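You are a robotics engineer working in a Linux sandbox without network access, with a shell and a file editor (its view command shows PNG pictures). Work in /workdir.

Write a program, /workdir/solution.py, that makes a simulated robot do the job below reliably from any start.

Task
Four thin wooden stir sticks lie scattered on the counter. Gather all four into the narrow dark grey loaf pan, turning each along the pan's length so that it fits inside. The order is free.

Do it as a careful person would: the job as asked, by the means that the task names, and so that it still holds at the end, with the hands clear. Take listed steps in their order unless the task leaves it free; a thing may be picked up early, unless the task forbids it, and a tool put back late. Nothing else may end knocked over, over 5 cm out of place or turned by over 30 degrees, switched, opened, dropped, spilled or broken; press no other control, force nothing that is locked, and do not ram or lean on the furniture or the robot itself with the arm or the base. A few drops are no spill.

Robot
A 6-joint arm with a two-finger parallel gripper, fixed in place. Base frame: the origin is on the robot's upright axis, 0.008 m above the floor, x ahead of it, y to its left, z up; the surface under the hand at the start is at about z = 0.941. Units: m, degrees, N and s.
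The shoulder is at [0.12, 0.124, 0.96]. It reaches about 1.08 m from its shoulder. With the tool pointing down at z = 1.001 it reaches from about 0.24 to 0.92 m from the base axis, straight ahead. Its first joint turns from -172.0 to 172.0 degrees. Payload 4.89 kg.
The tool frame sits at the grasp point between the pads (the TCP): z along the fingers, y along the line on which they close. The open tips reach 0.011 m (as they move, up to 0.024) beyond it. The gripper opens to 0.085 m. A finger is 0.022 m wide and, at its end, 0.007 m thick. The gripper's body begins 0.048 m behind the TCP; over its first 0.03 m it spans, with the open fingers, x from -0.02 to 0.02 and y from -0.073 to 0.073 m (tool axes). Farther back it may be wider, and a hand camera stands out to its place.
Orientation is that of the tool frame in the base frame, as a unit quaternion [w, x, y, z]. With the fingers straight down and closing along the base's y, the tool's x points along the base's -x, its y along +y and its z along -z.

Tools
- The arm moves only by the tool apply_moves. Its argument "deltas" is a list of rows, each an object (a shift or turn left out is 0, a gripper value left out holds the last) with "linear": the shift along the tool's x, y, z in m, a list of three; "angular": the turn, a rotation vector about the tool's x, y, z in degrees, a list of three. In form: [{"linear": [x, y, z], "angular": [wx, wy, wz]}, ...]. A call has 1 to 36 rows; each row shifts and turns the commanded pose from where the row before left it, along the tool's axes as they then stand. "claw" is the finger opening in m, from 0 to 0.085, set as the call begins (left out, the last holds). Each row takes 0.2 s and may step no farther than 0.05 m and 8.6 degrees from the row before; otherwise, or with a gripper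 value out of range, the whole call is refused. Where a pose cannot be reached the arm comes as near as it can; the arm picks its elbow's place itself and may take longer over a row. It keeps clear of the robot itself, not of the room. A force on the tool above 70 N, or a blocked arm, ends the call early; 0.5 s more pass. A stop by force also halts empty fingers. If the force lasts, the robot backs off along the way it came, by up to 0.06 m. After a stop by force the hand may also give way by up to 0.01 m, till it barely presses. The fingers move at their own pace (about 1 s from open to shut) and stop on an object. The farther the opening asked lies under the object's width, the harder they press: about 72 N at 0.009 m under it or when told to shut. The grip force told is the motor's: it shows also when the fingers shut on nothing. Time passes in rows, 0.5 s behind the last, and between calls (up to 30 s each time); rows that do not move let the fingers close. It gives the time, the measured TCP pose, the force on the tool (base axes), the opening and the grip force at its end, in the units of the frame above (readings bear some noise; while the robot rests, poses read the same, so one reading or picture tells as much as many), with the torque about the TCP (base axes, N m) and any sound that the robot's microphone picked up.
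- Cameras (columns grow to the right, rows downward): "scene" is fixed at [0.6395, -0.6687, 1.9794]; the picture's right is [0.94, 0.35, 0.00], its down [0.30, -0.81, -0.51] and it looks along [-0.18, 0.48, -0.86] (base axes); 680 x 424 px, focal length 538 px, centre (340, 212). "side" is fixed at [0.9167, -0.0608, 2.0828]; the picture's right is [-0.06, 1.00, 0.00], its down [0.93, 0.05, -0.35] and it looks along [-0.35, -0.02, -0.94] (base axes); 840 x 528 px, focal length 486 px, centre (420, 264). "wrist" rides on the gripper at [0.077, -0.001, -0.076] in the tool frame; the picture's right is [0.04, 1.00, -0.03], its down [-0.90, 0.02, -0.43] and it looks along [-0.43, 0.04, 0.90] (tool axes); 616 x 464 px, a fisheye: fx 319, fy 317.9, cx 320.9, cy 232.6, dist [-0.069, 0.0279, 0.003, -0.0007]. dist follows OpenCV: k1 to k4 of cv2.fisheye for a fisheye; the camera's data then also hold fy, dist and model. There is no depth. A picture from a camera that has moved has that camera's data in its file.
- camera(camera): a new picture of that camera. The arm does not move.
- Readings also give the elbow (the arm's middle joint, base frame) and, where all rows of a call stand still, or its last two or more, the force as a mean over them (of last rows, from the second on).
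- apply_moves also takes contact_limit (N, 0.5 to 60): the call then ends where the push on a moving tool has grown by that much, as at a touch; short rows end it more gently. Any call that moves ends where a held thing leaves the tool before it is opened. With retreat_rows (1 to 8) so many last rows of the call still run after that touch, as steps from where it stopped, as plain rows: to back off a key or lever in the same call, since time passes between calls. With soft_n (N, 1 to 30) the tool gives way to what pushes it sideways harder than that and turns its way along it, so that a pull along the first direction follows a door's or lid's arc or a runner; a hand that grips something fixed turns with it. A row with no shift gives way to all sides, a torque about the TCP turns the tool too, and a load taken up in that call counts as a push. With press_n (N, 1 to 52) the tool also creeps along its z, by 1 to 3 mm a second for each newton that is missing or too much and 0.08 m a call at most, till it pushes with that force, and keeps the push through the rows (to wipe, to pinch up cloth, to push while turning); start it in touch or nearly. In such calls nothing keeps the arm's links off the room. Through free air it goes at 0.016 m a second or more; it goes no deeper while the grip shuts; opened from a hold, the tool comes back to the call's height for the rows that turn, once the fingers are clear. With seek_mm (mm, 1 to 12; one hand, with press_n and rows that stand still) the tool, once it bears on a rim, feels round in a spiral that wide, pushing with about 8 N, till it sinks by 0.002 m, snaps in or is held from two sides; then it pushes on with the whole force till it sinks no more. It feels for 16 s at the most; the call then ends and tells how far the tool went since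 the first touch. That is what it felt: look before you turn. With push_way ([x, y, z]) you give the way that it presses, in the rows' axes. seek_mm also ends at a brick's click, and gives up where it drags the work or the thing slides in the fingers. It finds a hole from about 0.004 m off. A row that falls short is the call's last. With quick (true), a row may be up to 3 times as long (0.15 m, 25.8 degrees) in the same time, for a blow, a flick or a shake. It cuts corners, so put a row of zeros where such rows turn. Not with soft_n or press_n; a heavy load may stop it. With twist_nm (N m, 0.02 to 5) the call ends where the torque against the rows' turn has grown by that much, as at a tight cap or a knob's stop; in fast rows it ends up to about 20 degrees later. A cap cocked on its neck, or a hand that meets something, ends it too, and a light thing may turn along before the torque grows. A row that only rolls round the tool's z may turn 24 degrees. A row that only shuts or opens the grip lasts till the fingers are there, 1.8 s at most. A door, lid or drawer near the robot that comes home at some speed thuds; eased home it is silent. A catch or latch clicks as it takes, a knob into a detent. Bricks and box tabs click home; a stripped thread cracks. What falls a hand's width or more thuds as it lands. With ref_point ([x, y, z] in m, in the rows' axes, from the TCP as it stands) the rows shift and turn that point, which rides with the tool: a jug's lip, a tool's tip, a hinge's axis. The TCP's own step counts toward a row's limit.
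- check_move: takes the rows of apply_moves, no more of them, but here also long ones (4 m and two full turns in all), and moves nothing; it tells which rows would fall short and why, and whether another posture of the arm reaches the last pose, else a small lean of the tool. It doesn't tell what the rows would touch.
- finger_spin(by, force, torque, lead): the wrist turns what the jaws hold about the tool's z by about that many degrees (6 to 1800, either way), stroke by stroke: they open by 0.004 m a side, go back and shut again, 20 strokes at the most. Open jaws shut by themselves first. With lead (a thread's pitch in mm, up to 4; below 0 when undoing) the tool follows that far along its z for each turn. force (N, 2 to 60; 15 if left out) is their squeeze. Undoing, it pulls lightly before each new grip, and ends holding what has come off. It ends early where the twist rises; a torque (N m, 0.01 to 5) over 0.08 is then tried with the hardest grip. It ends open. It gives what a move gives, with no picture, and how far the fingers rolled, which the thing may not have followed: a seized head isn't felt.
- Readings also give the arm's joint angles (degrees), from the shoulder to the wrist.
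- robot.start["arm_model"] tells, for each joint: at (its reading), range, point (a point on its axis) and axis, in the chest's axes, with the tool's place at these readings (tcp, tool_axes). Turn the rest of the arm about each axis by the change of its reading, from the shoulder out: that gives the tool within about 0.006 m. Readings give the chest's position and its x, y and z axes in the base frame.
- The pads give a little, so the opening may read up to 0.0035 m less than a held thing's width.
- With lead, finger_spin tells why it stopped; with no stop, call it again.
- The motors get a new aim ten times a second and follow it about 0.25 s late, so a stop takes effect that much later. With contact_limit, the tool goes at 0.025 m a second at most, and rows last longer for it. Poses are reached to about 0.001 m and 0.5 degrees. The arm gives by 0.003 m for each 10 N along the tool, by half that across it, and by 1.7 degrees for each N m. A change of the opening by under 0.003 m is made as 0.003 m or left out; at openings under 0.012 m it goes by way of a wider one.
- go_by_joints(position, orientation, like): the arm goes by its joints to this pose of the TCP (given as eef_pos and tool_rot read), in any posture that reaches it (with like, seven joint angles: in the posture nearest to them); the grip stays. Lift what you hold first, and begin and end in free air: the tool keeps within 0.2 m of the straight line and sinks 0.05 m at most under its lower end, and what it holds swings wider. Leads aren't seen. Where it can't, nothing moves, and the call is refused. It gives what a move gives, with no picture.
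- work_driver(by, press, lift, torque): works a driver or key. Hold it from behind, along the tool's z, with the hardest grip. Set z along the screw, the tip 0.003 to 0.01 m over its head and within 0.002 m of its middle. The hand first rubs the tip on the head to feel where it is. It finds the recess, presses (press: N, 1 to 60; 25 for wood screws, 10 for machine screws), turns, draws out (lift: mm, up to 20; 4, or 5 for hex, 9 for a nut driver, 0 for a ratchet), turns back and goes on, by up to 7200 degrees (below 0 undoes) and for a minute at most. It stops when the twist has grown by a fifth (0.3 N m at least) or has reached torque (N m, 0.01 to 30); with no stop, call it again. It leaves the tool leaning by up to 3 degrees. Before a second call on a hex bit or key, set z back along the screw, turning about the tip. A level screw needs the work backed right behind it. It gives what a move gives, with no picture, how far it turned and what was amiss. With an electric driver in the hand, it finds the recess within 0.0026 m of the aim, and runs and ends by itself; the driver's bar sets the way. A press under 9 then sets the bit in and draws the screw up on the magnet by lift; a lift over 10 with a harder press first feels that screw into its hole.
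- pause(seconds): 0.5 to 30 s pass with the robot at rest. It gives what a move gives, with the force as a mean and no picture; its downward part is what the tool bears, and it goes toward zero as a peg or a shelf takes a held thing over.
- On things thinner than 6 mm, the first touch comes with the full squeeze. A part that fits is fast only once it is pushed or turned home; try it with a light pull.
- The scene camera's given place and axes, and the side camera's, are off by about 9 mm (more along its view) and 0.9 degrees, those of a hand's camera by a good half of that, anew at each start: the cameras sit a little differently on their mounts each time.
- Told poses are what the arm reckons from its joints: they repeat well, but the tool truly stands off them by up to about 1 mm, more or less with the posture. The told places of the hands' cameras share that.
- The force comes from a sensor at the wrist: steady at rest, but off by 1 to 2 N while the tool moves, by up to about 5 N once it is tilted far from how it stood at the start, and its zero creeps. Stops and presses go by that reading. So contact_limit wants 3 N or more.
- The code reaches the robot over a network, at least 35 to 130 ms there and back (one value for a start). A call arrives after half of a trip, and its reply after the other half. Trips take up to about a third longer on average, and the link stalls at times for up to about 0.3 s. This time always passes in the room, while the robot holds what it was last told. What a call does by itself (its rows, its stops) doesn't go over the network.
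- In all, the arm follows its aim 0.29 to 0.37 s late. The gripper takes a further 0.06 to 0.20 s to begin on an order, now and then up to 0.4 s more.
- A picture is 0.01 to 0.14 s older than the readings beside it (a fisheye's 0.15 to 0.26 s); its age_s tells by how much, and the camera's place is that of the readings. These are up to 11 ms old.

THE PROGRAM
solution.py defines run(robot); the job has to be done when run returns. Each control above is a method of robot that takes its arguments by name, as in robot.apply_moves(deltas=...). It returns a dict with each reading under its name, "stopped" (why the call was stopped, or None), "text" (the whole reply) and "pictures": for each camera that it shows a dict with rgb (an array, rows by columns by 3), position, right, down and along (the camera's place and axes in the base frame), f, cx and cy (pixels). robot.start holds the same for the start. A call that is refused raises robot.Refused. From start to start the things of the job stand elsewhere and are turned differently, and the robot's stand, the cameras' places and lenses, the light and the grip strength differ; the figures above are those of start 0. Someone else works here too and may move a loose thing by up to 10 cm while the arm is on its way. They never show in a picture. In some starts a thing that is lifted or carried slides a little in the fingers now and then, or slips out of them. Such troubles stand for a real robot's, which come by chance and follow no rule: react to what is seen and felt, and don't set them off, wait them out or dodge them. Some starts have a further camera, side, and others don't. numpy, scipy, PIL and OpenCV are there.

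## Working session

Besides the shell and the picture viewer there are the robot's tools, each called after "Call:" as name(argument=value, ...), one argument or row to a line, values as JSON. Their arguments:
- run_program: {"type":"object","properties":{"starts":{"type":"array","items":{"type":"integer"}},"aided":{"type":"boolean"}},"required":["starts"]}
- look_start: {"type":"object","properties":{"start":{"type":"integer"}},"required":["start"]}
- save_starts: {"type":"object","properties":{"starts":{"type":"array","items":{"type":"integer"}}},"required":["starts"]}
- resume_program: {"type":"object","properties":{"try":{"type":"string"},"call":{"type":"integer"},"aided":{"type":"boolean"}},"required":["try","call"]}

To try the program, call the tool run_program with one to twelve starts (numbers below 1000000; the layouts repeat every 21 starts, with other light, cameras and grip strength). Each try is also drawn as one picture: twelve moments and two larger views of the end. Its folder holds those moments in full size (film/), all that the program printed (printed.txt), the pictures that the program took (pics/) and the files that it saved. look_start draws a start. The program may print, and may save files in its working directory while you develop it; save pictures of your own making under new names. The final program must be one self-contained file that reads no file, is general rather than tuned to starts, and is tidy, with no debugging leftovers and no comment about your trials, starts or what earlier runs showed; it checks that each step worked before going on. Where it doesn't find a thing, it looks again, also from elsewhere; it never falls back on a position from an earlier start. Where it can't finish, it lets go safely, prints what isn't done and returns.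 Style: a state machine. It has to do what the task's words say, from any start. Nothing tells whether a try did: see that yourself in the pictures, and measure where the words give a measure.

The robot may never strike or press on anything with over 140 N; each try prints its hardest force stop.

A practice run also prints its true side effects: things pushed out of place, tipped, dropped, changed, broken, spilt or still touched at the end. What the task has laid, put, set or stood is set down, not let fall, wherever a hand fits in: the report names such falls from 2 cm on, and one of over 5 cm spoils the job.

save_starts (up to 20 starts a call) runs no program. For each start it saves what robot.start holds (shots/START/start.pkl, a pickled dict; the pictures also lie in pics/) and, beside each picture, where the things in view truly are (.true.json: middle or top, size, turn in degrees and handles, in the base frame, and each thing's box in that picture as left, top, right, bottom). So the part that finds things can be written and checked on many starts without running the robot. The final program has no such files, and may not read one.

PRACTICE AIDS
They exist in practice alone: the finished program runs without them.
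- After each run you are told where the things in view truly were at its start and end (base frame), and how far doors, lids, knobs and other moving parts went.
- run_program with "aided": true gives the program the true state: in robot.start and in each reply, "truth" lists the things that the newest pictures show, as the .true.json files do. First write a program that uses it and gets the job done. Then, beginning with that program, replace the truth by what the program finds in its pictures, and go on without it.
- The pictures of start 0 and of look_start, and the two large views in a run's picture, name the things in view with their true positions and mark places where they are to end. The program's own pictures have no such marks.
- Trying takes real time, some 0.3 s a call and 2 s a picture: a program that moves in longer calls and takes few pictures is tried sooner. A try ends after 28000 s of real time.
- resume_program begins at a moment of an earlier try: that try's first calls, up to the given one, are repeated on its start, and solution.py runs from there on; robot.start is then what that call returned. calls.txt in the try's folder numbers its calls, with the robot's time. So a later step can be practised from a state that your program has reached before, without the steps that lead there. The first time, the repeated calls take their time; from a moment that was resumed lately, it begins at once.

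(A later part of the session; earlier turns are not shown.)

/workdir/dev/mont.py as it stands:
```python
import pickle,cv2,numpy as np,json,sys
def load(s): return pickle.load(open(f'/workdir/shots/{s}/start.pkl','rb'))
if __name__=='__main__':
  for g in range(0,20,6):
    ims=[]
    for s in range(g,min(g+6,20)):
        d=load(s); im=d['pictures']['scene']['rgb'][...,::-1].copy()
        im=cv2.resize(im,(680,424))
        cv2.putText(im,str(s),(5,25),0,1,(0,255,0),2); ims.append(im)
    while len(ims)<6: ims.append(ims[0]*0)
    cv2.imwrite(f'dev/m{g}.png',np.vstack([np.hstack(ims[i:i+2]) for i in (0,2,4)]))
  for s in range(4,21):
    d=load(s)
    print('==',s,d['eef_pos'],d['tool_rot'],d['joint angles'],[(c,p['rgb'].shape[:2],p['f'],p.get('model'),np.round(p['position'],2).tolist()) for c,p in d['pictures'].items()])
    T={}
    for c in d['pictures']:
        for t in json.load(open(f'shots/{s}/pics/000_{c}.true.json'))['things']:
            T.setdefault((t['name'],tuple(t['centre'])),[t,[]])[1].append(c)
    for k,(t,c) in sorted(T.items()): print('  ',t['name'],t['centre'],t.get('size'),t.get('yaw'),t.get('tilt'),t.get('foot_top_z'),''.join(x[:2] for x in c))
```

View /workdir/dev/m0.png

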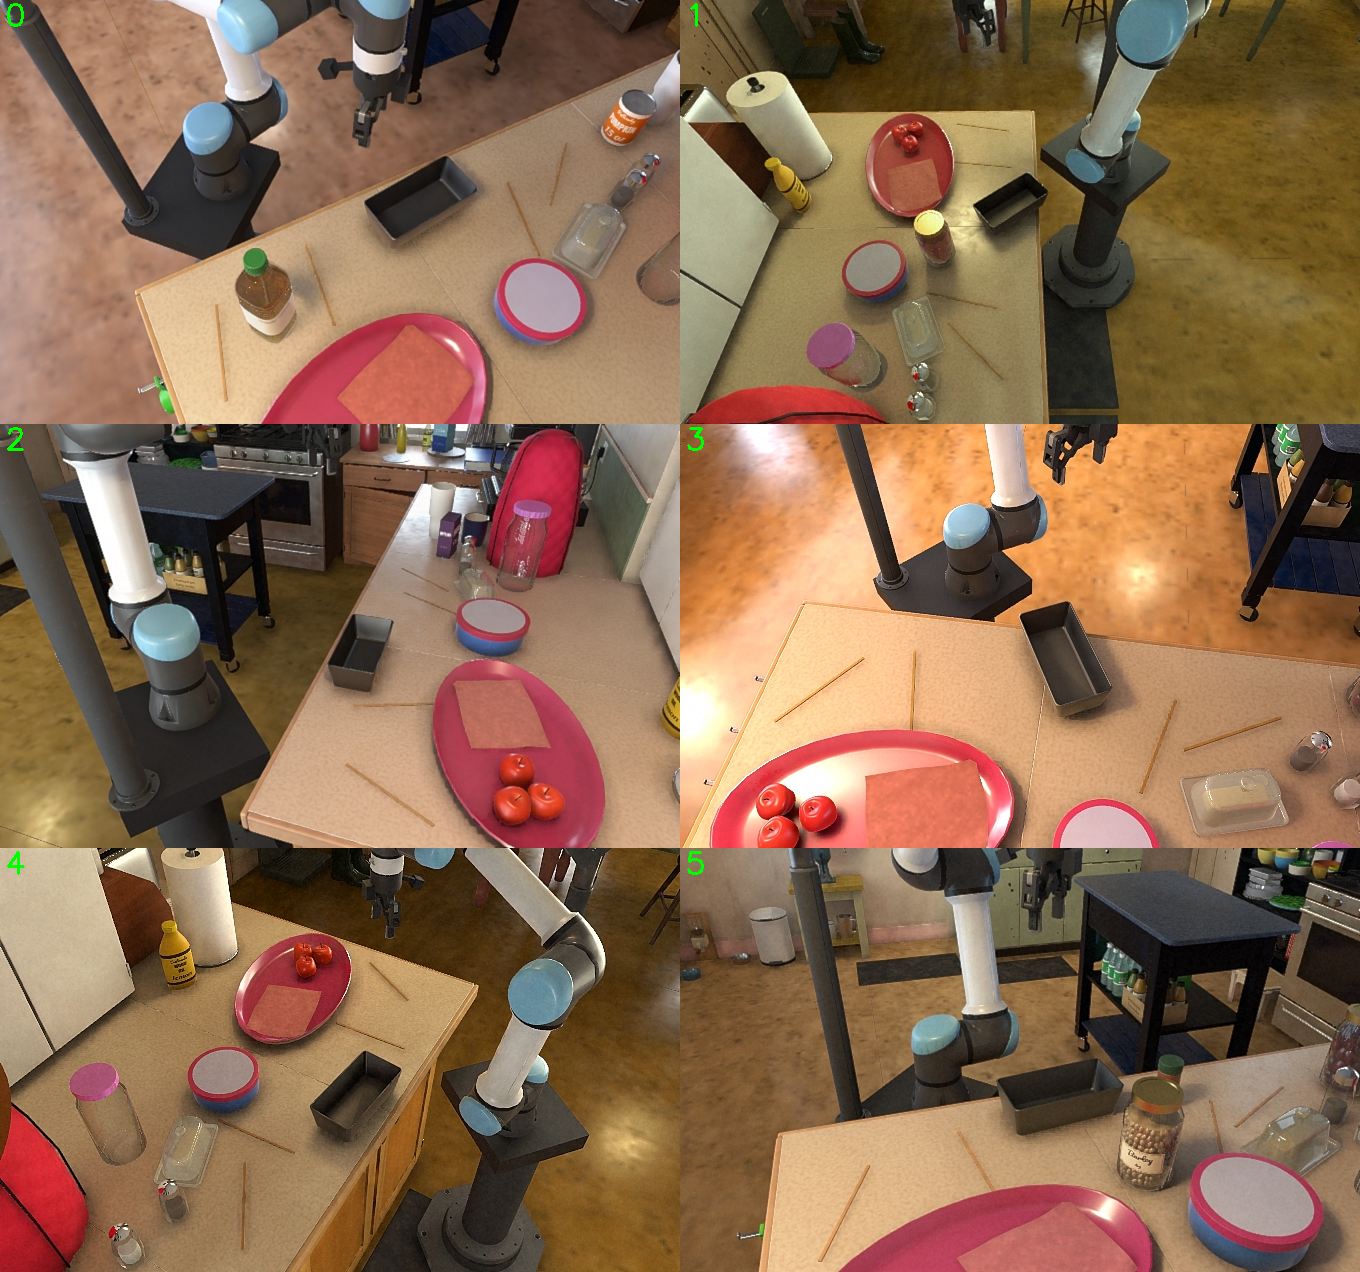

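View /workdir/dev/m6.png

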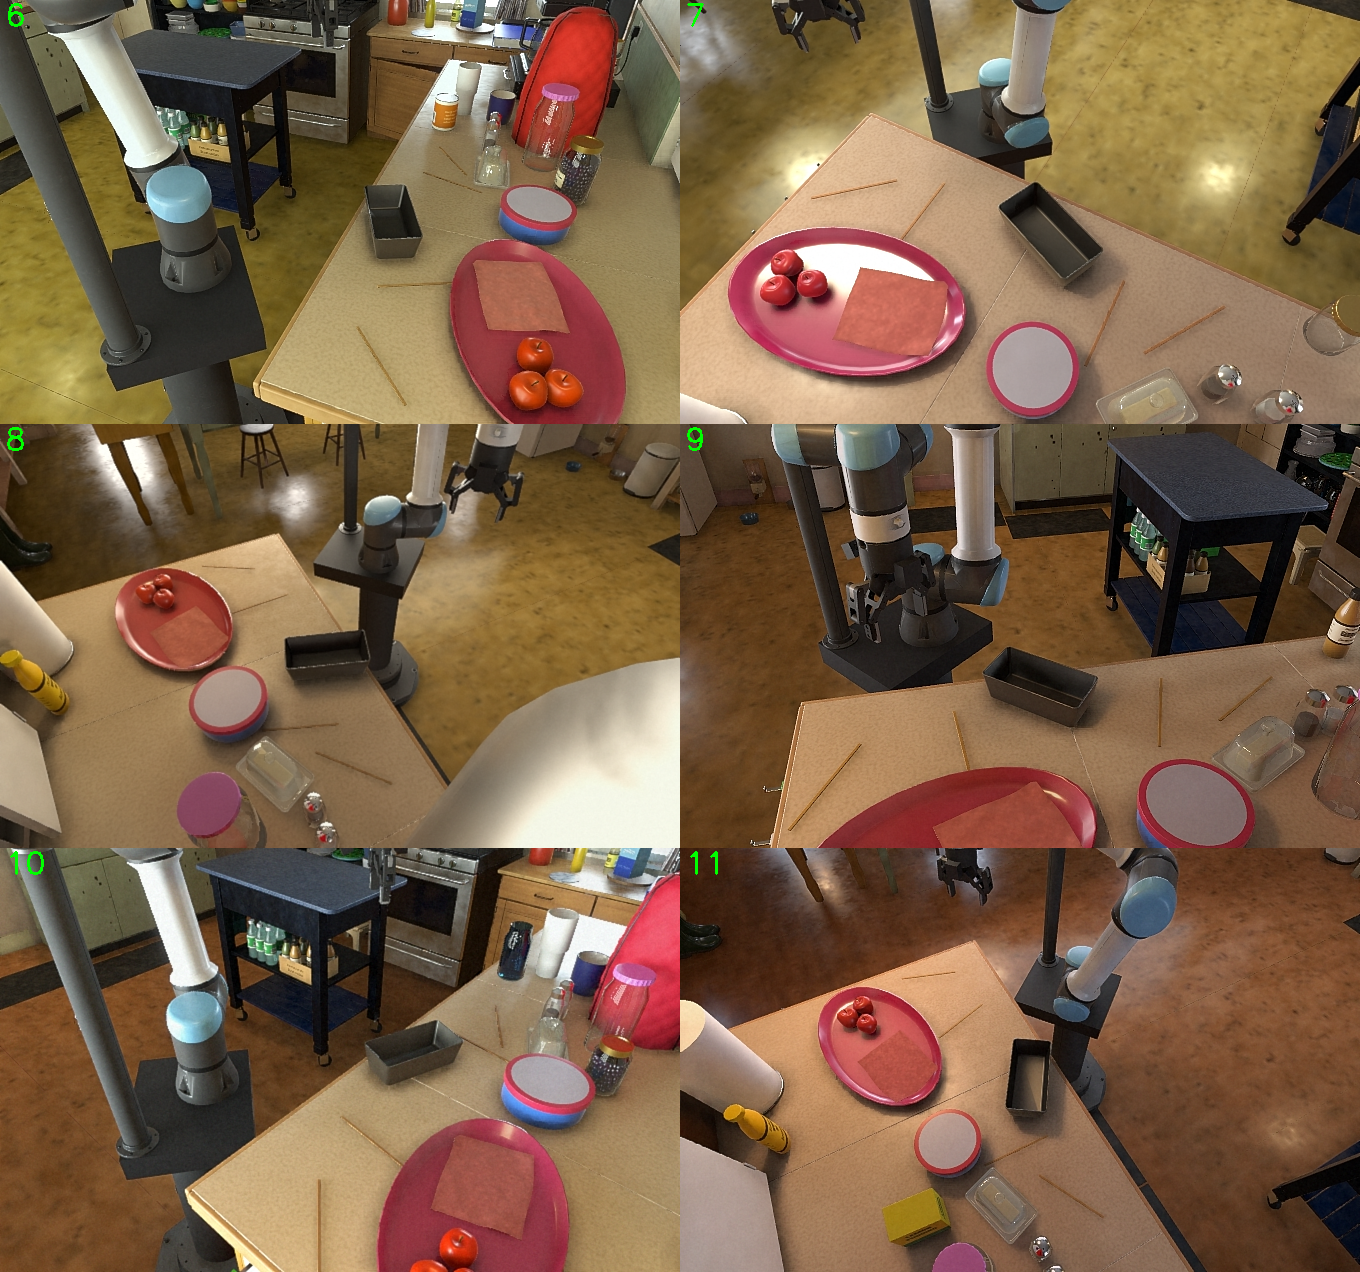

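View /workdir/dev/m12.png

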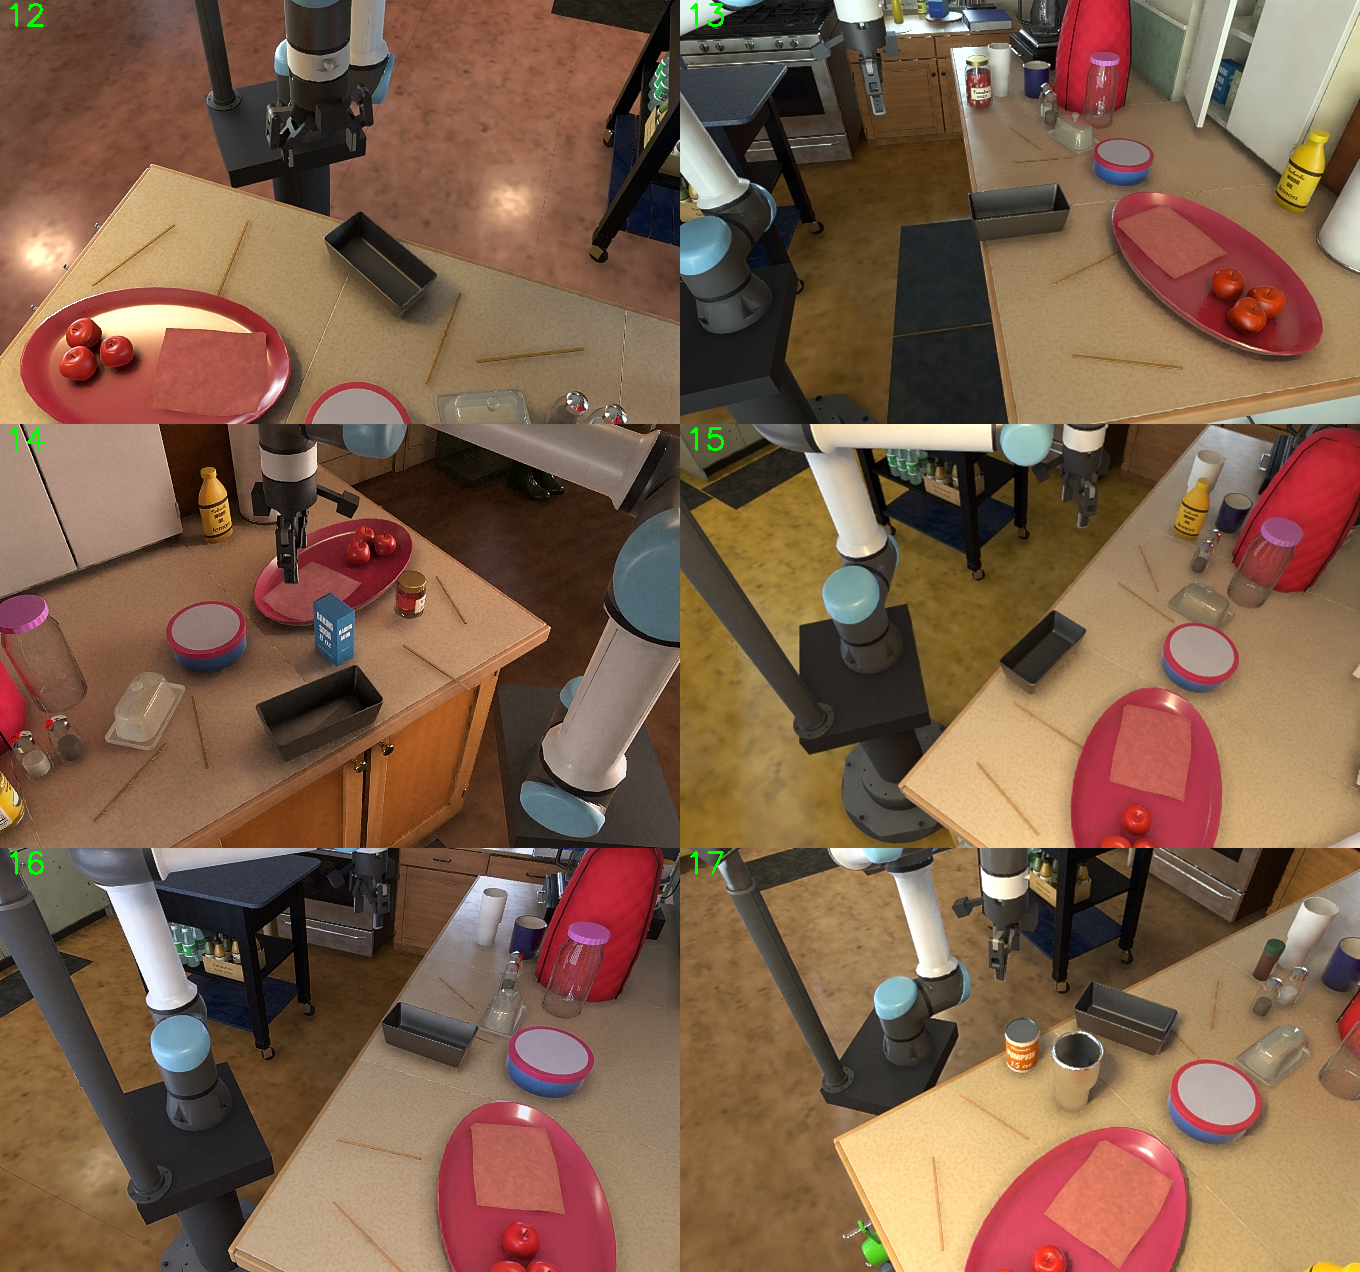

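```bash
cd /workdir; cat > dev/cmp.py <<'E'
from mont import *
ims=[]
for s in (21,22,26,34,35,38):
    d=load(s)
    print('==',s,d['eef_pos'],list(d['pictures']))
    for t in json.load(open(f'/workdir/shots/{s}/pics/000_scene.true.json'))['things']: print('  ',t['name'],t['centre'],t.get('size'),t.get('yaw'))
    im=d['pictures']['scene']['rgb'][...,::-1].copy(); cv2.putText(im,str(s),(5,25),0,1,(0,255,0),2); ims.append(im)
cv2.imwrite('/workdir/dev/m.png',np.vstack([np.hstack(ims[i:i+2]) for i in (0,2,4)]))
E
cd dev; python3 cmp.py
```

```text
== 21 [0.4444, -0.0585, 1.2596] ['scene', 'wrist', 'side']
   stir stick [0.862, 0.212, 0.942] [0.006, 0.003, 0.195] -2.0
   loaf pan [0.582, -0.013, 0.977] [0.115, 0.229, 0.073] 144.0
   stir stick [0.44, -0.25, 0.942] [0.006, 0.003, 0.195] 40.0
   stir stick [0.314, -0.45, 0.942] [0.006, 0.003, 0.195] 33.0
   stir stick [0.806, 0.06, 0.942] [0.006, 0.003, 0.195] 32.0
   lid [0.386, -0.359, 1.22] [0.038, 0.038, 0.019] 169.0
   vegetable oil bottle [0.386, -0.359, 1.083] [0.083, 0.083, 0.285] 169.0
== 22 [0.4234, 0.0997, 1.2149] ['scene', 'wrist', 'side']
   stir stick [0.767, 0.182, 0.834] [0.006, 0.003, 0.19] 4.0
   loaf pan [0.436, -0.059, 0.864] [0.101, 0.203, 0.065] 86.0
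   stir stick [0.382, -0.263, 0.834] [0.006, 0.003, 0.19] 41.0
   stir stick [0.271, -0.401, 0.834] [0.006, 0.003, 0.19] 36.0
   stir stick [0.715, 0.063, 0.834] [0.006, 0.003, 0.19] 35.0
   preserving jar [0.676, -0.084, 0.911] [0.085, 0.081, 0.157] 22.0
== 26 [0.2228, -0.4182, 1.2837] ['scene', 'wrist', 'side']
   stir stick [0.796, 0.129, 0.964] [0.006, 0.003, 0.208] -19.0
   loaf pan [0.432, -0.093, 1.0] [0.117, 0.234, 0.074] -40.0
   stir stick [0.37, -0.306, 0.964] [0.006, 0.003, 0.208] 54.0
   stir stick [0.237, -0.499, 0.964] [0.006, 0.003, 0.208] 21.0
   stir stick [0.734, -0.002, 0.964] [0.006, 0.003, 0.208] 19.0
   tomato [0.411, -0.65, 0.991] [0.064, 0.064, 0.055] -44.0
   tomato [0.477, -0.598, 0.994] [0.064, 0.064, 0.055] -46.0
   serving platter [0.525, -0.532, 0.98] [0.318, 0.512, 0.036] -31.0
== 34 [0.3869, 0.0268, 1.3095] ['scene', 'wrist', 'side']
   stir stick [0.874, 0.369, 0.944] [0.006, 0.003, 0.189] 18.0
   loaf pan [0.738, -0.051, 0.978] [0.113, 0.226, 0.072] 85.0
   stir stick [0.844, -0.232, 0.944] [0.006, 0.003, 0.189] 107.0
   stir stick [0.82, -0.465, 0.944] [0.006, 0.003, 0.189] 67.0
   stir stick [0.893, 0.222, 0.944] [0.006, 0.003, 0.189] 84.0
== 35 [0.2619, -0.3817, 1.1859] ['scene', 'wrist', 'side']
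   stir stick [0.825, 0.121, 0.864] [0.005, 0.003, 0.173] -24.0
   loaf pan [0.515, -0.023, 0.896] [0.105, 0.21, 0.067] -56.0
   stir stick [0.334, -0.226, 0.864] [0.005, 0.003, 0.173] 49.0
   stir stick [0.26, -0.408, 0.864] [0.005, 0.003, 0.173] 20.0
   stir stick [0.737, 0.007, 0.864] [0.005, 0.003, 0.173] 24.0
   tomato [0.419, -0.575, 0.888] [0.057, 0.057, 0.05] -48.0
   baking box [0.51, -0.216, 0.927] [0.073, 0.045, 0.128] -45.0
   tomato [0.482, -0.532, 0.891] [0.057, 0.057, 0.05] -50.0
   tomato [0.473, -0.597, 0.89] [0.057, 0.057, 0.05] -50.0
   serving platter [0.529, -0.476, 0.879] [0.286, 0.46, 0.032] -36.0
== 38 [0.3543, -0.1589, 1.339] ['scene', 'wrist', 'side']
   stir stick [0.892, 0.225, 0.976] [0.006, 0.003, 0.198] -4.0
   loaf pan [0.659, 0.063, 1.012] [0.118, 0.236, 0.075] -103.0
   stir stick [0.418, -0.275, 0.976] [0.006, 0.003, 0.198] 68.0
   stir stick [0.37, -0.494, 0.976] [0.006, 0.003, 0.198] 27.0
   stir stick [0.825, 0.052, 0.976] [0.006, 0.003, 0.198] 42.0
   food can [0.44, -0.103, 1.031] [0.077, 0.074, 0.113] 9.0
   steel tumbler [0.578, -0.184, 1.063] [0.103, 0.098, 0.177] -123.0
```

View /workdir/dev/m.png

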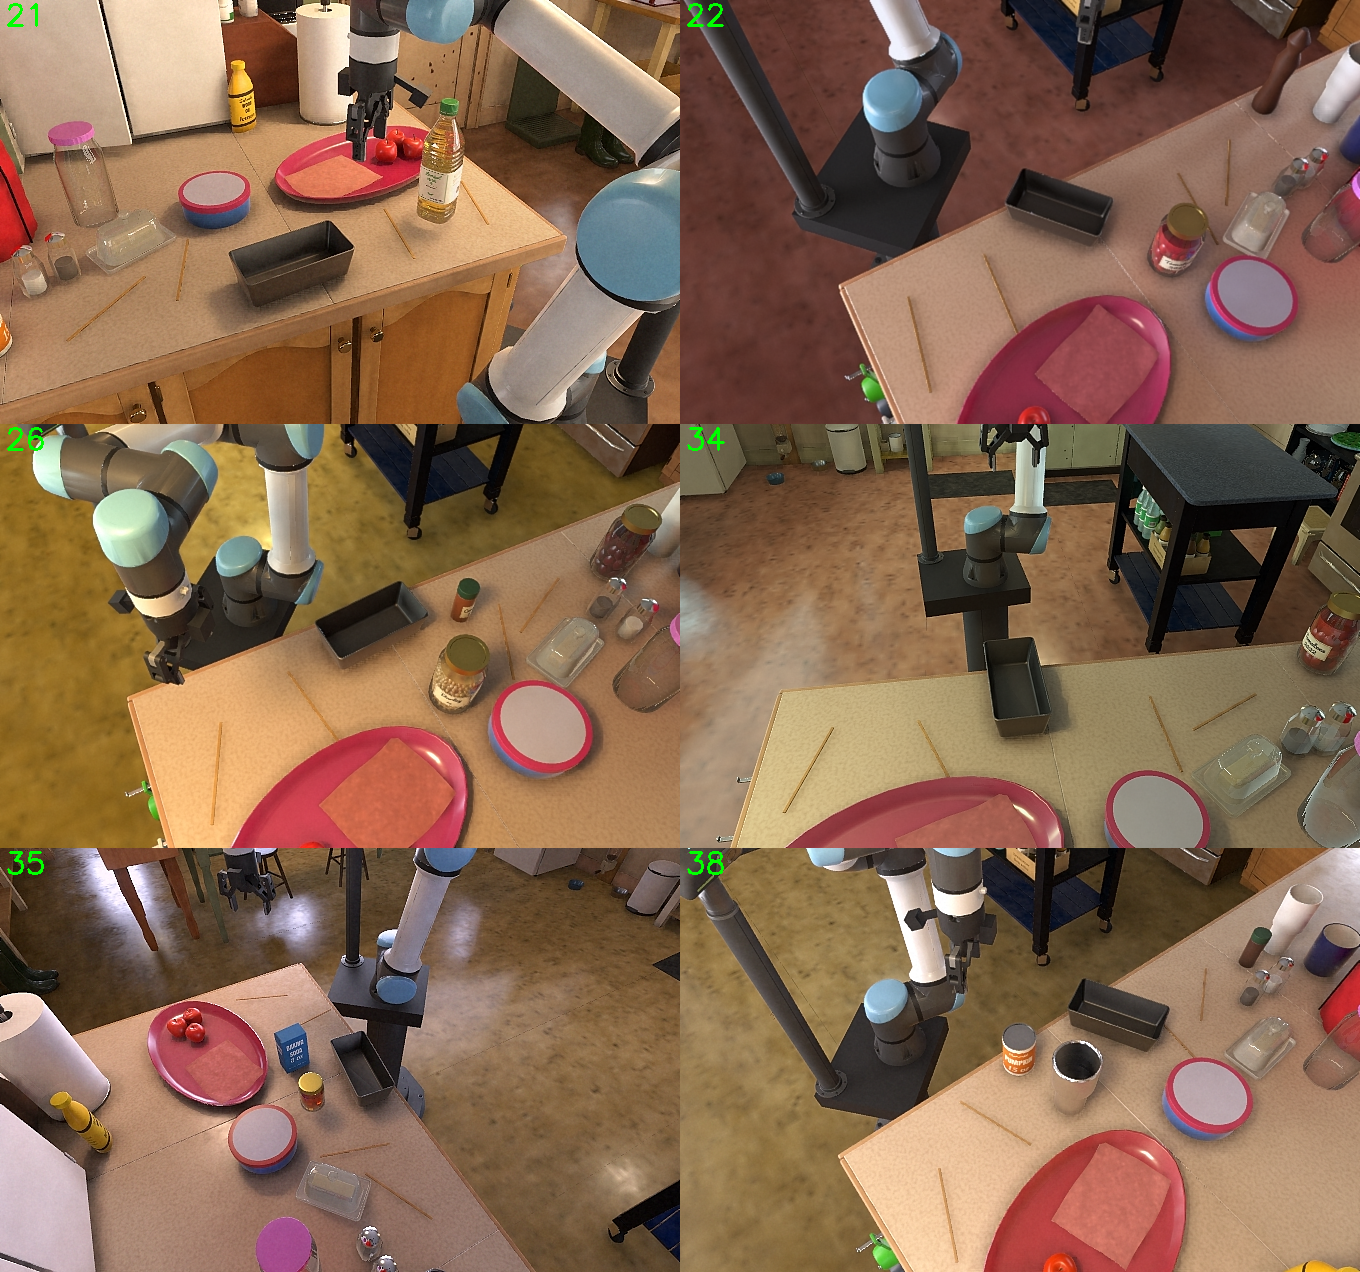

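```bash
cd /workdir; cat > solution.py <<'E'
import numpy as np, pickle, time
from scipy.spatial.transform import Rotation as Rot

def Rof(q): return Rot.from_quat([q[1],q[2],q[3],q[0]]).as_matrix()
def down(a):
    a=np.radians(a); x=np.array([np.cos(a),np.sin(a),0]); z=np.array([0,0,-1.]); return np.c_[x,np.cross(z,x),z]
def run(robot):
    log=[]
    S={'p':np.array(robot.start['eef_pos']),'R':Rof(robot.start['tool_rot'])}
    def rec(tag,r):
        log.append((tag,r)); print('--',tag,list(r.get('pictures',{})),'cmd',S['p'].round(4)); print(r['text']); return r
    def move(tag,p,R=None,step=0.04,hold=0,**kw):
        R=S['R'] if R is None else R
        p=np.array(p,float); rv=Rot.from_matrix(S['R'].T@R).as_rotvec()
        n=int(max(1,np.ceil(np.linalg.norm(p-S['p'])/step),np.ceil(np.degrees(np.linalg.norm(rv))/8)))
        rows=[];Rc=S['R']
        for i in range(n):
            rows.append({'linear':(Rc.T@(p-S['p'])/n).tolist(),'angular':np.degrees(rv/n).tolist()}); Rc=Rc@Rot.from_rotvec(rv/n).as_matrix()
        rows+=[{'linear':[0,0,0]}]*hold
        t=time.time()
        r=robot.apply_moves(deltas=rows,**kw); print('real',time.time()-t)
        S['p'],S['R']=p,R
        rec(tag,r)
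        if r['stopped']: S['p'],S['R']=np.array(r['eef_pos']),Rof(r['tool_rot'])
        return r
    def cam(tag,c='wrist'): return rec(tag,robot.camera(camera=c))
    T=robot.start['truth']; print(T)
    things=T['things'] if isinstance(T,dict) else T
    pan=[t for t in things if t['name']=='loaf pan'][0]
    st=sorted([t for t in things if t['name']=='stir stick'],key=lambda t:t['centre'][1])
    z0=pan['foot_top_z'][0]; pc=np.array(pan['centre']); pa=pan['yaw']+90
    if np.cos(np.radians(pa))>0: pa+=180
    s=st[0]; c=np.array(s['centre']); a=s['yaw']+90
    if np.cos(np.radians(a))>0: a+=180
    try:
        move('hover',[c[0],c[1],z0+.25],down(a)); cam('h')
        move('hover2',[c[0],c[1],z0+.10],claw=0.025); cam('h2')
        move('low',[c[0],c[1],z0+.04]); cam('h3')
        move('touch',[c[0],c[1],z0+.01],step=0.002,contact_limit=4)
        move('still',S['p'],hold=2)
        move('still',S['p']+[0,0,0.001],hold=2)
        cam('t')
        move('close',S['p'],claw=0.0,hold=4); cam('c')
        move('lift',S['p']+[0,0,0.03]); cam('l')
        move('lift',S['p']+[0,0,0.15]); cam('l2');cam('l2s','scene');cam('l2s','side')
        move('carry',[pc[0],pc[1],z0+.2],down(pa)); cam('p');cam('ps','scene');cam('ps','side')
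        move('carry',[pc[0],pc[1],z0+.11]); cam('p2')
        move('lower',[pc[0],pc[1],z0+.025],step=0.004,contact_limit=3); cam('p3');cam('ps','scene');cam('ps','side')
        move('open',S['p'],claw=0.018,hold=3); cam('p4')
        move('up',S['p']+[0,0,0.12]); cam('p5')
        move('up',S['p'],claw=0.085,hold=3); cam('p6')
        print(robot.check_move(deltas=[{'linear':[0,0,-1.0]}]))
    finally:
        pickle.dump(log,open('log.pkl','wb'))
E
```

```text
(no output)
```

Call:
run_program(
  starts=[12],
  aided=true,
)

```text
start 12: the program ran to its end; ended at 34 s after 35 calls; force stops 0; side effects: none; picture: runs/003_start12/film.png
truly, at the start (base frame, m): stir stick middle [0.812, 0.185, 0.851], turned -12.0 degrees; loaf pan middle [0.568, -0.009, 0.882], turned 113.0 degrees; stir stick middle [0.441, -0.266, 0.851], turned 58.0 degrees; stir stick middle [0.365, -0.443, 0.851], turned 29.0 degrees; stir stick middle [0.729, 0.057, 0.851], turned 46.0 degrees; tin lid middle [0.857, -0.16, 0.906], turned -36.0 degrees; napkin middle [0.654, -0.352, 0.854], its own corners [[0.549, -0.411, 0.854], [0.686, -0.465, 0.854], [0.754, -0.295, 0.859], [0.619, -0.242, 0.859]], 100% lying open
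truly, at the end (base frame, m): stir stick middle [0.812, 0.185, 0.851], turned -12.0 degrees; loaf pan middle [0.568, -0.009, 0.882], turned 113.0 degrees; stir stick middle [0.441, -0.266, 0.851], turned 58.0 degrees; stir stick middle [0.363, -0.445, 0.851], turned 29.0 degrees; stir stick middle [0.729, 0.057, 0.851], turned 46.0 degrees; tin lid middle [0.857, -0.16, 0.906], turned -36.0 degrees; butter dish cover middle [0.887, 0.051, 0.894], turned -15.0 degrees; butter middle [0.887, 0.051, 0.868], turned -15.0 degrees; cookie tin middle [0.857, -0.16, 0.88], turned -36.0 degrees; butter dish middle [0.887, 0.051, 0.855], turned -15.0 degrees; napkin middle [0.654, -0.352, 0.854], its own corners [[0.549, -0.411, 0.854], [0.686, -0.465, 0.854], [0.754, -0.295, 0.859], [0.619, -0.242, 0.859]], 100% lying open; pepper shaker middle [0.929, 0.167, 0.9], turned -40.0 degrees
truly, parts that move: third oak door turns from 0 (shut) to 105 (open) degrees: 0 at the start, 0 to 0 on the way, 0 at the end
]
joints allow a turn about the tool's z of: [210.0, -130.0]
chest position: [0.0, -0.0, 0.9601]
chest axes: [[1.0, 0.0, 0.0], [0.0, 1.0, 0.0], [0.0, 0.0, 1.0]]
-- p6 ['wrist'] cmd [ 0.5677 -0.0086  0.9965]
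taken
{'stopped': None, 'text': 'would fall short: row 1 (row 1: joint 3 at its end (1 is at the shoulder); short by 0.56 m and 0.0 degrees; no clear posture reaches the last pose from here)', 'would fall short': 'row 1 (row 1: joint 3 at its end (1 is at the shoulder); short by 0.56 m and 0.0 degrees; no clear posture reaches the last pose from here)', 'truth': [{'name': 'stir stick', 'centre': [0.812, 0.185, 0.851], 'size': [0.006, 0.003, 0.196], 'yaw': -12.0, 'tilt': 90, 'foot_top_z': [0.85, 0.853]}, {'name': 'loaf pan', 'centre': [0.568, -0.009, 0.882], 'size': [0.103, 0.205, 0.065], 'yaw': 113.0, 'tilt': 0, 'foot_top_z': [0.85, 0.915]}, {'name': 'stir stick', 'centre': [0.441, -0.266, 0.851], 'size': [0.006, 0.003, 0.196], 'yaw': 58.0, 'tilt': 90, 'foot_top_z': [0.85, 0.853]}, {'name': 'stir stick', 'centre': [0.363, -0.445, 0.851], 'size': [0.006, 0.003, 0.196], 'yaw': 29.0, 'tilt': 90, 'foot_top_z': [0.85, 0.853]}, {'name': 'stir stick', 'centre': [0.729, 0.057, 0.851], 'size': [0.006, 0.003, 0.196], 'yaw': 46.0, 'tilt': 90, 'foot_top_z': [0.85, 0.853]}, {'name': 'tin lid', 'centre': [0.857, -0.16, 0.906], 'size': [0.17, 0.169, 0.016], 'yaw': -36.0, 'tilt': 0, 'foot_top_z': [0.898, 0.914]}, {'name': 'butter dish cover', 'centre': [0.887, 0.051, 0.894], 'size': [0.075, 0.126, 0.08], 'yaw': -15.0, 'tilt': 0, 'foot_top_z': [0.854, 0.934], 'handles': [[0.887, 0.051, 0.93]]}, {'name': 'butter', 'centre': [0.887, 0.051, 0.868], 'size': [0.03, 0.093, 0.028], 'yaw': -15.0, 'tilt': 0, 'foot_top_z': [0.854, 0.882]}, {'name': 'cookie tin', 'centre': [0.857, -0.16, 0.88], 'size': [0.161, 0.159, 0.061], 'yaw': -36.0, 'tilt': 0, 'foot_top_z': [0.85, 0.911]}, {'name': 'butter dish', 'centre': [0.887, 0.051, 0.855], 'size': [0.093, 0.149, 0.011], 'yaw': -15.0, 'tilt': 0, 'foot_top_z':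 [0.85, 0.861]}, {'name': 'napkin', 'centre': [0.654, -0.352, 0.854], 'corners': [[0.754, -0.295, 0.859], [0.619, -0.242, 0.859], [0.549, -0.411, 0.854], [0.686, -0.465, 0.854]], 'top_z': 0.859, 'own_corners': [[0.549, -0.411, 0.854], [0.686, -0.465, 0.854], [0.754, -0.295, 0.859], [0.619, -0.242, 0.859]], 'lies_open': 1.0}, {'name': 'pepper shaker', 'centre': [0.929, 0.167, 0.9], 'size': [0.041, 0.041, 0.101], 'yaw': -40.0, 'tilt': 0, 'foot_top_z': [0.85, 0.951]}], 'pictures': {}}
```

```bash
cd /workdir/runs/003_start12; ls . pics | head -70 | tr '\n' ' '; grep -v -E "^(chest|elbow|moment|taken|joints allow|\[|\{)" printed.txt | cut -c1-200 | tr '\n' '|' | sed 's/|--/\n--/g' | head -60
```

```text
.: calls.txt film film.png log.pkl pics printed.txt solution.py  pics: 000_scene.json 000_scene.png 000_side.json 000_side.png 000_wrist.json 000_wrist.png 002_wrist.json 002_wrist.png 004_wrist.json 004_wrist.png 007_wrist.json 007_wrist.png 012_wrist.json 012_wrist.png 014_wrist.json 014_wrist.png 016_wrist.json 016_wrist.png 019_wrist.json 019_wrist.png 020_scene.json 020_scene.png 021_side.json 021_side.png 023_wrist.json 023_wrist.png 024_scene.json 024_scene.png 025_side.json 025_side.png 027_wrist.json 027_wrist.png 030_wrist.json 030_wrist.png 031_scene.json 031_scene.png 032_side.json 032_side.png 034_wrist.json 034_wrist.png 036_wrist.json 036_wrist.png 039_wrist.json 039_wrist.png real 2.897021532058716
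-- hover [] cmd [ 0.365 -0.443  1.1  ]|time: 2.9|eef_pos: [0.3645, -0.4434, 1.0997]|tool_rot: [0.002, 0.507, 0.862, 0.0]|ft_force: [0.6, 0.1, 0.1]|gripper_width: 0.0851|grasp_force: 0.0|joint angles: [-70.0, 4.1, 0.0, 92.1, 96.4, 89.9, -9.1]
-- h ['wrist'] cmd [ 0.365 -0.443  1.1  ]|real 1.5893311500549316
-- hover2 [] cmd [ 0.365 -0.443  0.95 ]|time: 4.6|eef_pos: [0.3645, -0.4428, 0.9499]|tool_rot: [0.0, 0.506, 0.863, 0.001]|ft_force: [0.2, -0.4, 0.4]|gripper_width: 0.0248|grasp_force: 0.1|joint angles: [-69.9, 10.3, 0.0, 108.0, 118.2, 90.0, -9.1]
-- h2 ['wrist'] cmd [ 0.365 -0.443  0.95 ]|real 1.2553133964538574
-- low [] cmd [ 0.365 -0.443  0.89 ]|time: 5.8|eef_pos: [0.3646, -0.443, 0.89]|tool_rot: [0.0, 0.507, 0.862, 0.001]|ft_force: [0.5, -0.7, 0.5]|gripper_width: 0.0248|grasp_force: 0.0|joint angles: [-69.9, 15.0, 0.0, 112.5, 127.3, 90.0, -9.1]
-- h3 ['wrist'] cmd [ 0.365 -0.443  0.89 ]|real 3.0196664333343506
-- touch [] cmd [ 0.365 -0.443  0.86 ]|time: 8.8|eef_pos: [0.3649, -0.4431, 0.8729]|tool_rot: [-0.001, 0.507, 0.862, 0.0]|ft_force: [-0.2, -1.1, 0.9]|gripper_width: 0.0248|grasp_force: 0.0|joint angles: [-69.9, 16.6, 0.0, 113.5, 129.9, 90.0, -9.1]|stopped in row 12: the force on the tool changed by as much as was asked; the commanded pose now lies on the row's line, as far along as the tool got|real 1.402585744857788
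-- still [] cmd [ 0.3649 -0.4431  0.8729]|time: 10.2|eef_pos: [0.3648, -0.4431, 0.8729]|tool_rot: [0.0, 0.506, 0.862, 0.001]|ft_force: [0.0, -0.8, 0.4]|mean force: [-0.14, -0.97, 0.44]|gripper_width: 0.0248|grasp_force: 0.0|joint angles: [-69.9, 16.6, 0.0, 113.5, 130.0, 90.0, -9.1]|real 1.4060454368591309
-- still [] cmd [ 0.3649 -0.4431  0.8739]|time: 11.6|eef_pos: [0.3649, -0.4428, 0.8739]|tool_rot: [0.0, 0.507, 0.862, 0.001]|ft_force: [0.3, -0.6, 0.2]|mean force: [0.16, -0.62, 0.22]|gripper_width: 0.0248|grasp_force: 0.1|joint angles: [-69.9, 16.5, 0.0, 113.4, 129.8, 90.0, -9.1]
-- t ['wrist'] cmd [ 0.3649 -0.4431  0.8739]|real 3.382941961288452
-- close [] cmd [ 0.3649 -0.4431  0.8739]|time: 14.0|eef_pos: [0.365, -0.4429, 0.8757]|tool_rot: [0.0, 0.506, 0.862, 0.001]|ft_force: [0.8, 0.4, 5.7]|mean force: [0.54, 0.26, 4.54]|gripper_width: 0.0|grasp_force: 20.2|joint angles: [-69.9, 16.3, 0.0, 113.4, 129.6, 90.0, -9.1]
-- c ['wrist'] cmd [ 0.3649 -0.4431  0.8739]|real 1.2784829139709473
-- lift [] cmd [ 0.3649 -0.4431  0.9039]|time: 15.0|eef_pos: [0.3649, -0.4431, 0.9038]|tool_rot: [0.0, 0.507, 0.862, 0.0]|ft_force: [0.3, -0.3, 0.5]|gripper_width: 0.0|grasp_force: 24.2|joint angles: [-69.9, 13.8, 0.0, 111.6, 125.3, 90.0, -9.1]|stopped in row 1: the held thing left the tool; the commanded pose is now the measured one
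-- l ['wrist'] cmd [ 0.3649 -0.4431  0.9038]|real 1.8193023204803467
-- lift [] cmd [ 0.3649 -0.4431  1.0538]|time: 16.6|eef_pos: [0.3651, -0.4431, 1.0539]|tool_rot: [0.0, 0.506, 0.863, 0.0]|ft_force: [0.3, -0.8, 0.0]|gripper_width: 0.0|grasp_force: 24.3|joint angles: [-69.9, 5.3, 0.0, 97.6, 102.8, 90.0, -9.1]
-- l2 ['wrist'] cmd [ 0.3649 -0.4431  1.0538]
-- l2s ['scene'] cmd [ 0.3649 -0.4431  1.0538]
-- l2s ['side'] cmd [ 0.3649 -0.4431  1.0538]|real 3.5275001525878906
-- carry [] cmd [ 0.568 -0.009  1.05 ]|time: 20.1|eef_pos: [0.5677, -0.0086, 1.0506]|tool_rot: [-0.001, -0.199, 0.98, 0.002]|ft_force: [0.3, -0.7, 0.1]|gripper_width: 0.0|grasp_force: 24.2|joint angles: [-16.3, 1.3, 0.0, 102.3, 103.4, 90.0, -39.3]
-- p ['wrist'] cmd [ 0.568 -0.009  1.05 ]
-- ps ['scene'] cmd [ 0.568 -0.009  1.05 ]
-- ps ['side'] cmd [ 0.568 -0.009  1.05 ]|real 1.5840141773223877
-- carry [] cmd [ 0.568 -0.009  0.96 ]|time: 21.7|eef_pos: [0.5673, -0.0086, 0.9605]|tool_rot: [0.0, -0.199, 0.98, 0.003]|ft_force: [0.5, -0.8, 0.9]|gripper_width: 0.0|grasp_force: 24.6|joint angles: [-16.4, 5.6, 0.0, 111.7, 117.1, 89.8, -39.3]
-- p2 ['wrist'] cmd [ 0.568 -0.009  0.96 ]|real 6.528595447540283
-- lower [] cmd [ 0.568 -0.009  0.875]|time: 27.2|eef_pos: [0.5677, -0.0086, 0.8765]|tool_rot: [0.0, -0.199, 0.98, 0.002]|ft_force: [0.5, -0.9, 1.2]|gripper_width: 0.0|grasp_force: 19.9|joint angles: [-16.4, 12.7, 0.0, 118.1, 130.6, 89.8, -39.3]|stopped in row 22: the force on the tool changed by as much as was asked; the commanded pose now lies on the row's line, as far along as the tool got
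-- p3 ['wrist'] cmd [ 0.5677 -0.0086  0.8765]
-- ps ['scene'] cmd [ 0.5677 -0.0086  0.8765]
-- ps ['side'] cmd [ 0.5677 -0.0086  0.8765]|real 2.7862417697906494
-- open [] cmd [ 0.5677 -0.0086  0.8765]|time: 29.4|eef_pos: [0.5677, -0.0085, 0.8768]|tool_rot: [0.0, -0.199, 0.98, 0.002]|ft_force: [-0.2, -0.1, 1.3]|mean force: [-0.23, -0.14, 1.3]|gripper_width: 0.0178|grasp_force: 0.0|joint angles: [-16.4, 12.6, 0.0, 118.1, 130.5, 89.8, -39.3]
-- p4 ['wrist'] cmd [ 0.5677 -0.0086  0.8765]|real 1.585287094116211
-- up [] cmd [ 0.5677 -0.0086  0.9965]|time: 31.0|eef_pos: [0.5668, -0.0083, 0.9966]|tool_rot: [0.001, -0.199, 0.98, 0.002]|ft_force: [0.2, 0.0, 0.1]|gripper_width: 0.0178|grasp_force: 0.0|joint angles: [-16.4, 3.3, 0.0, 108.4, 111.7, 89.8, -39.3]
-- p5 ['wrist'] cmd [ 0.5677 -0.0086  0.9965]|real 2.344721555709839
-- up [] cmd [ 0.5677 -0.0086  0.9965]|time: 33.6|eef_pos: [0.5669, -0.0083, 0.9966]|tool_rot: [0.0, -0.199, 0.98, 0.002]|ft_force: [0.3, -0.1, 0.3]|mean force: [0.28, -0.09, 0.13]|gripper_width: 0.0851|grasp_force: 0.1|joint angles: [-16.4, 3.4, 0.0, 108.4, 111.6, 89.8, -39.3]
-- p6 ['wrist'] cmd [ 0.5677 -0.0086  0.9965]|
```

View /workdir/runs/003_start12/film.png

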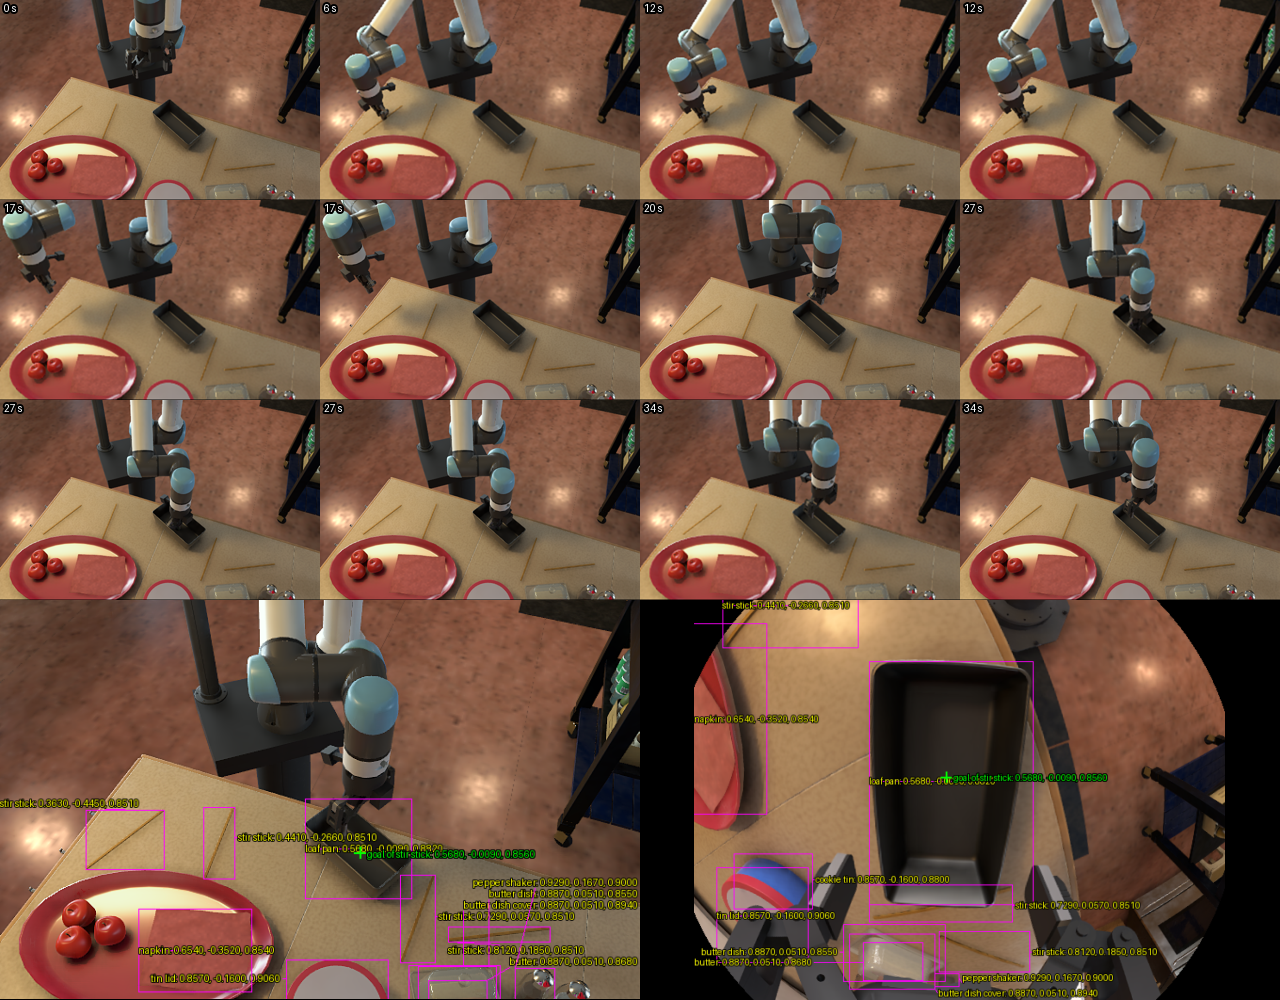

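```bash
cd /workdir; cat > dev/tile.py <<'E'
import sys,cv2,numpy as np,os
# tile.py out cols scale files...
out,cols,sc=sys.argv[1],int(sys.argv[2]),float(sys.argv[3]); ims=[]
for f in sys.argv[4:]:
    im=cv2.imread(f); im=cv2.resize(im,None,fx=sc,fy=sc,interpolation=cv2.INTER_AREA if sc<1 else cv2.INTER_CUBIC)
    cv2.putText(im,os.path.basename(f)[:-4],(3,14),0,.5,(0,255,0),1); ims.append(im)
H=max(i.shape[0] for i in ims);W=max(i.shape[1] for i in ims)
ims=[cv2.copyMakeBorder(i,0,H-i.shape[0],0,W-i.shape[1],0) for i in ims]
while len(ims)%cols: ims.append(ims[0]*0)
cv2.imwrite(out,np.vstack([np.hstack(ims[i:i+cols]) for i in range(0,len(ims),cols)]))
E
P=runs/003_start12/pics; python3 dev/tile.py dev/m.png 3 0.8 $P/002_wrist.png $P/004_wrist.png $P/007_wrist.png $P/012_wrist.png $P/014_wrist.png $P/016_wrist.png; cat runs/003_start12/calls.txt | cut -c1-150 | head -20
```

```text
1 2.9 s apply_moves
2 3.0 s camera
3 4.6 s apply_moves
4 4.7 s camera
5 5.8 s apply_moves
6 5.9 s camera
7 8.8 s apply_moves
8 10.2 s apply_moves
9 11.6 s apply_moves
10 11.6 s camera
11 14.0 s apply_moves
12 14.1 s camera
13 15.0 s apply_moves
14 15.1 s camera
15 16.6 s apply_moves
16 16.7 s camera
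17 16.8 s camera
18 16.9 s camera
19 20.1 s apply_moves
20 20.1 s camera
```

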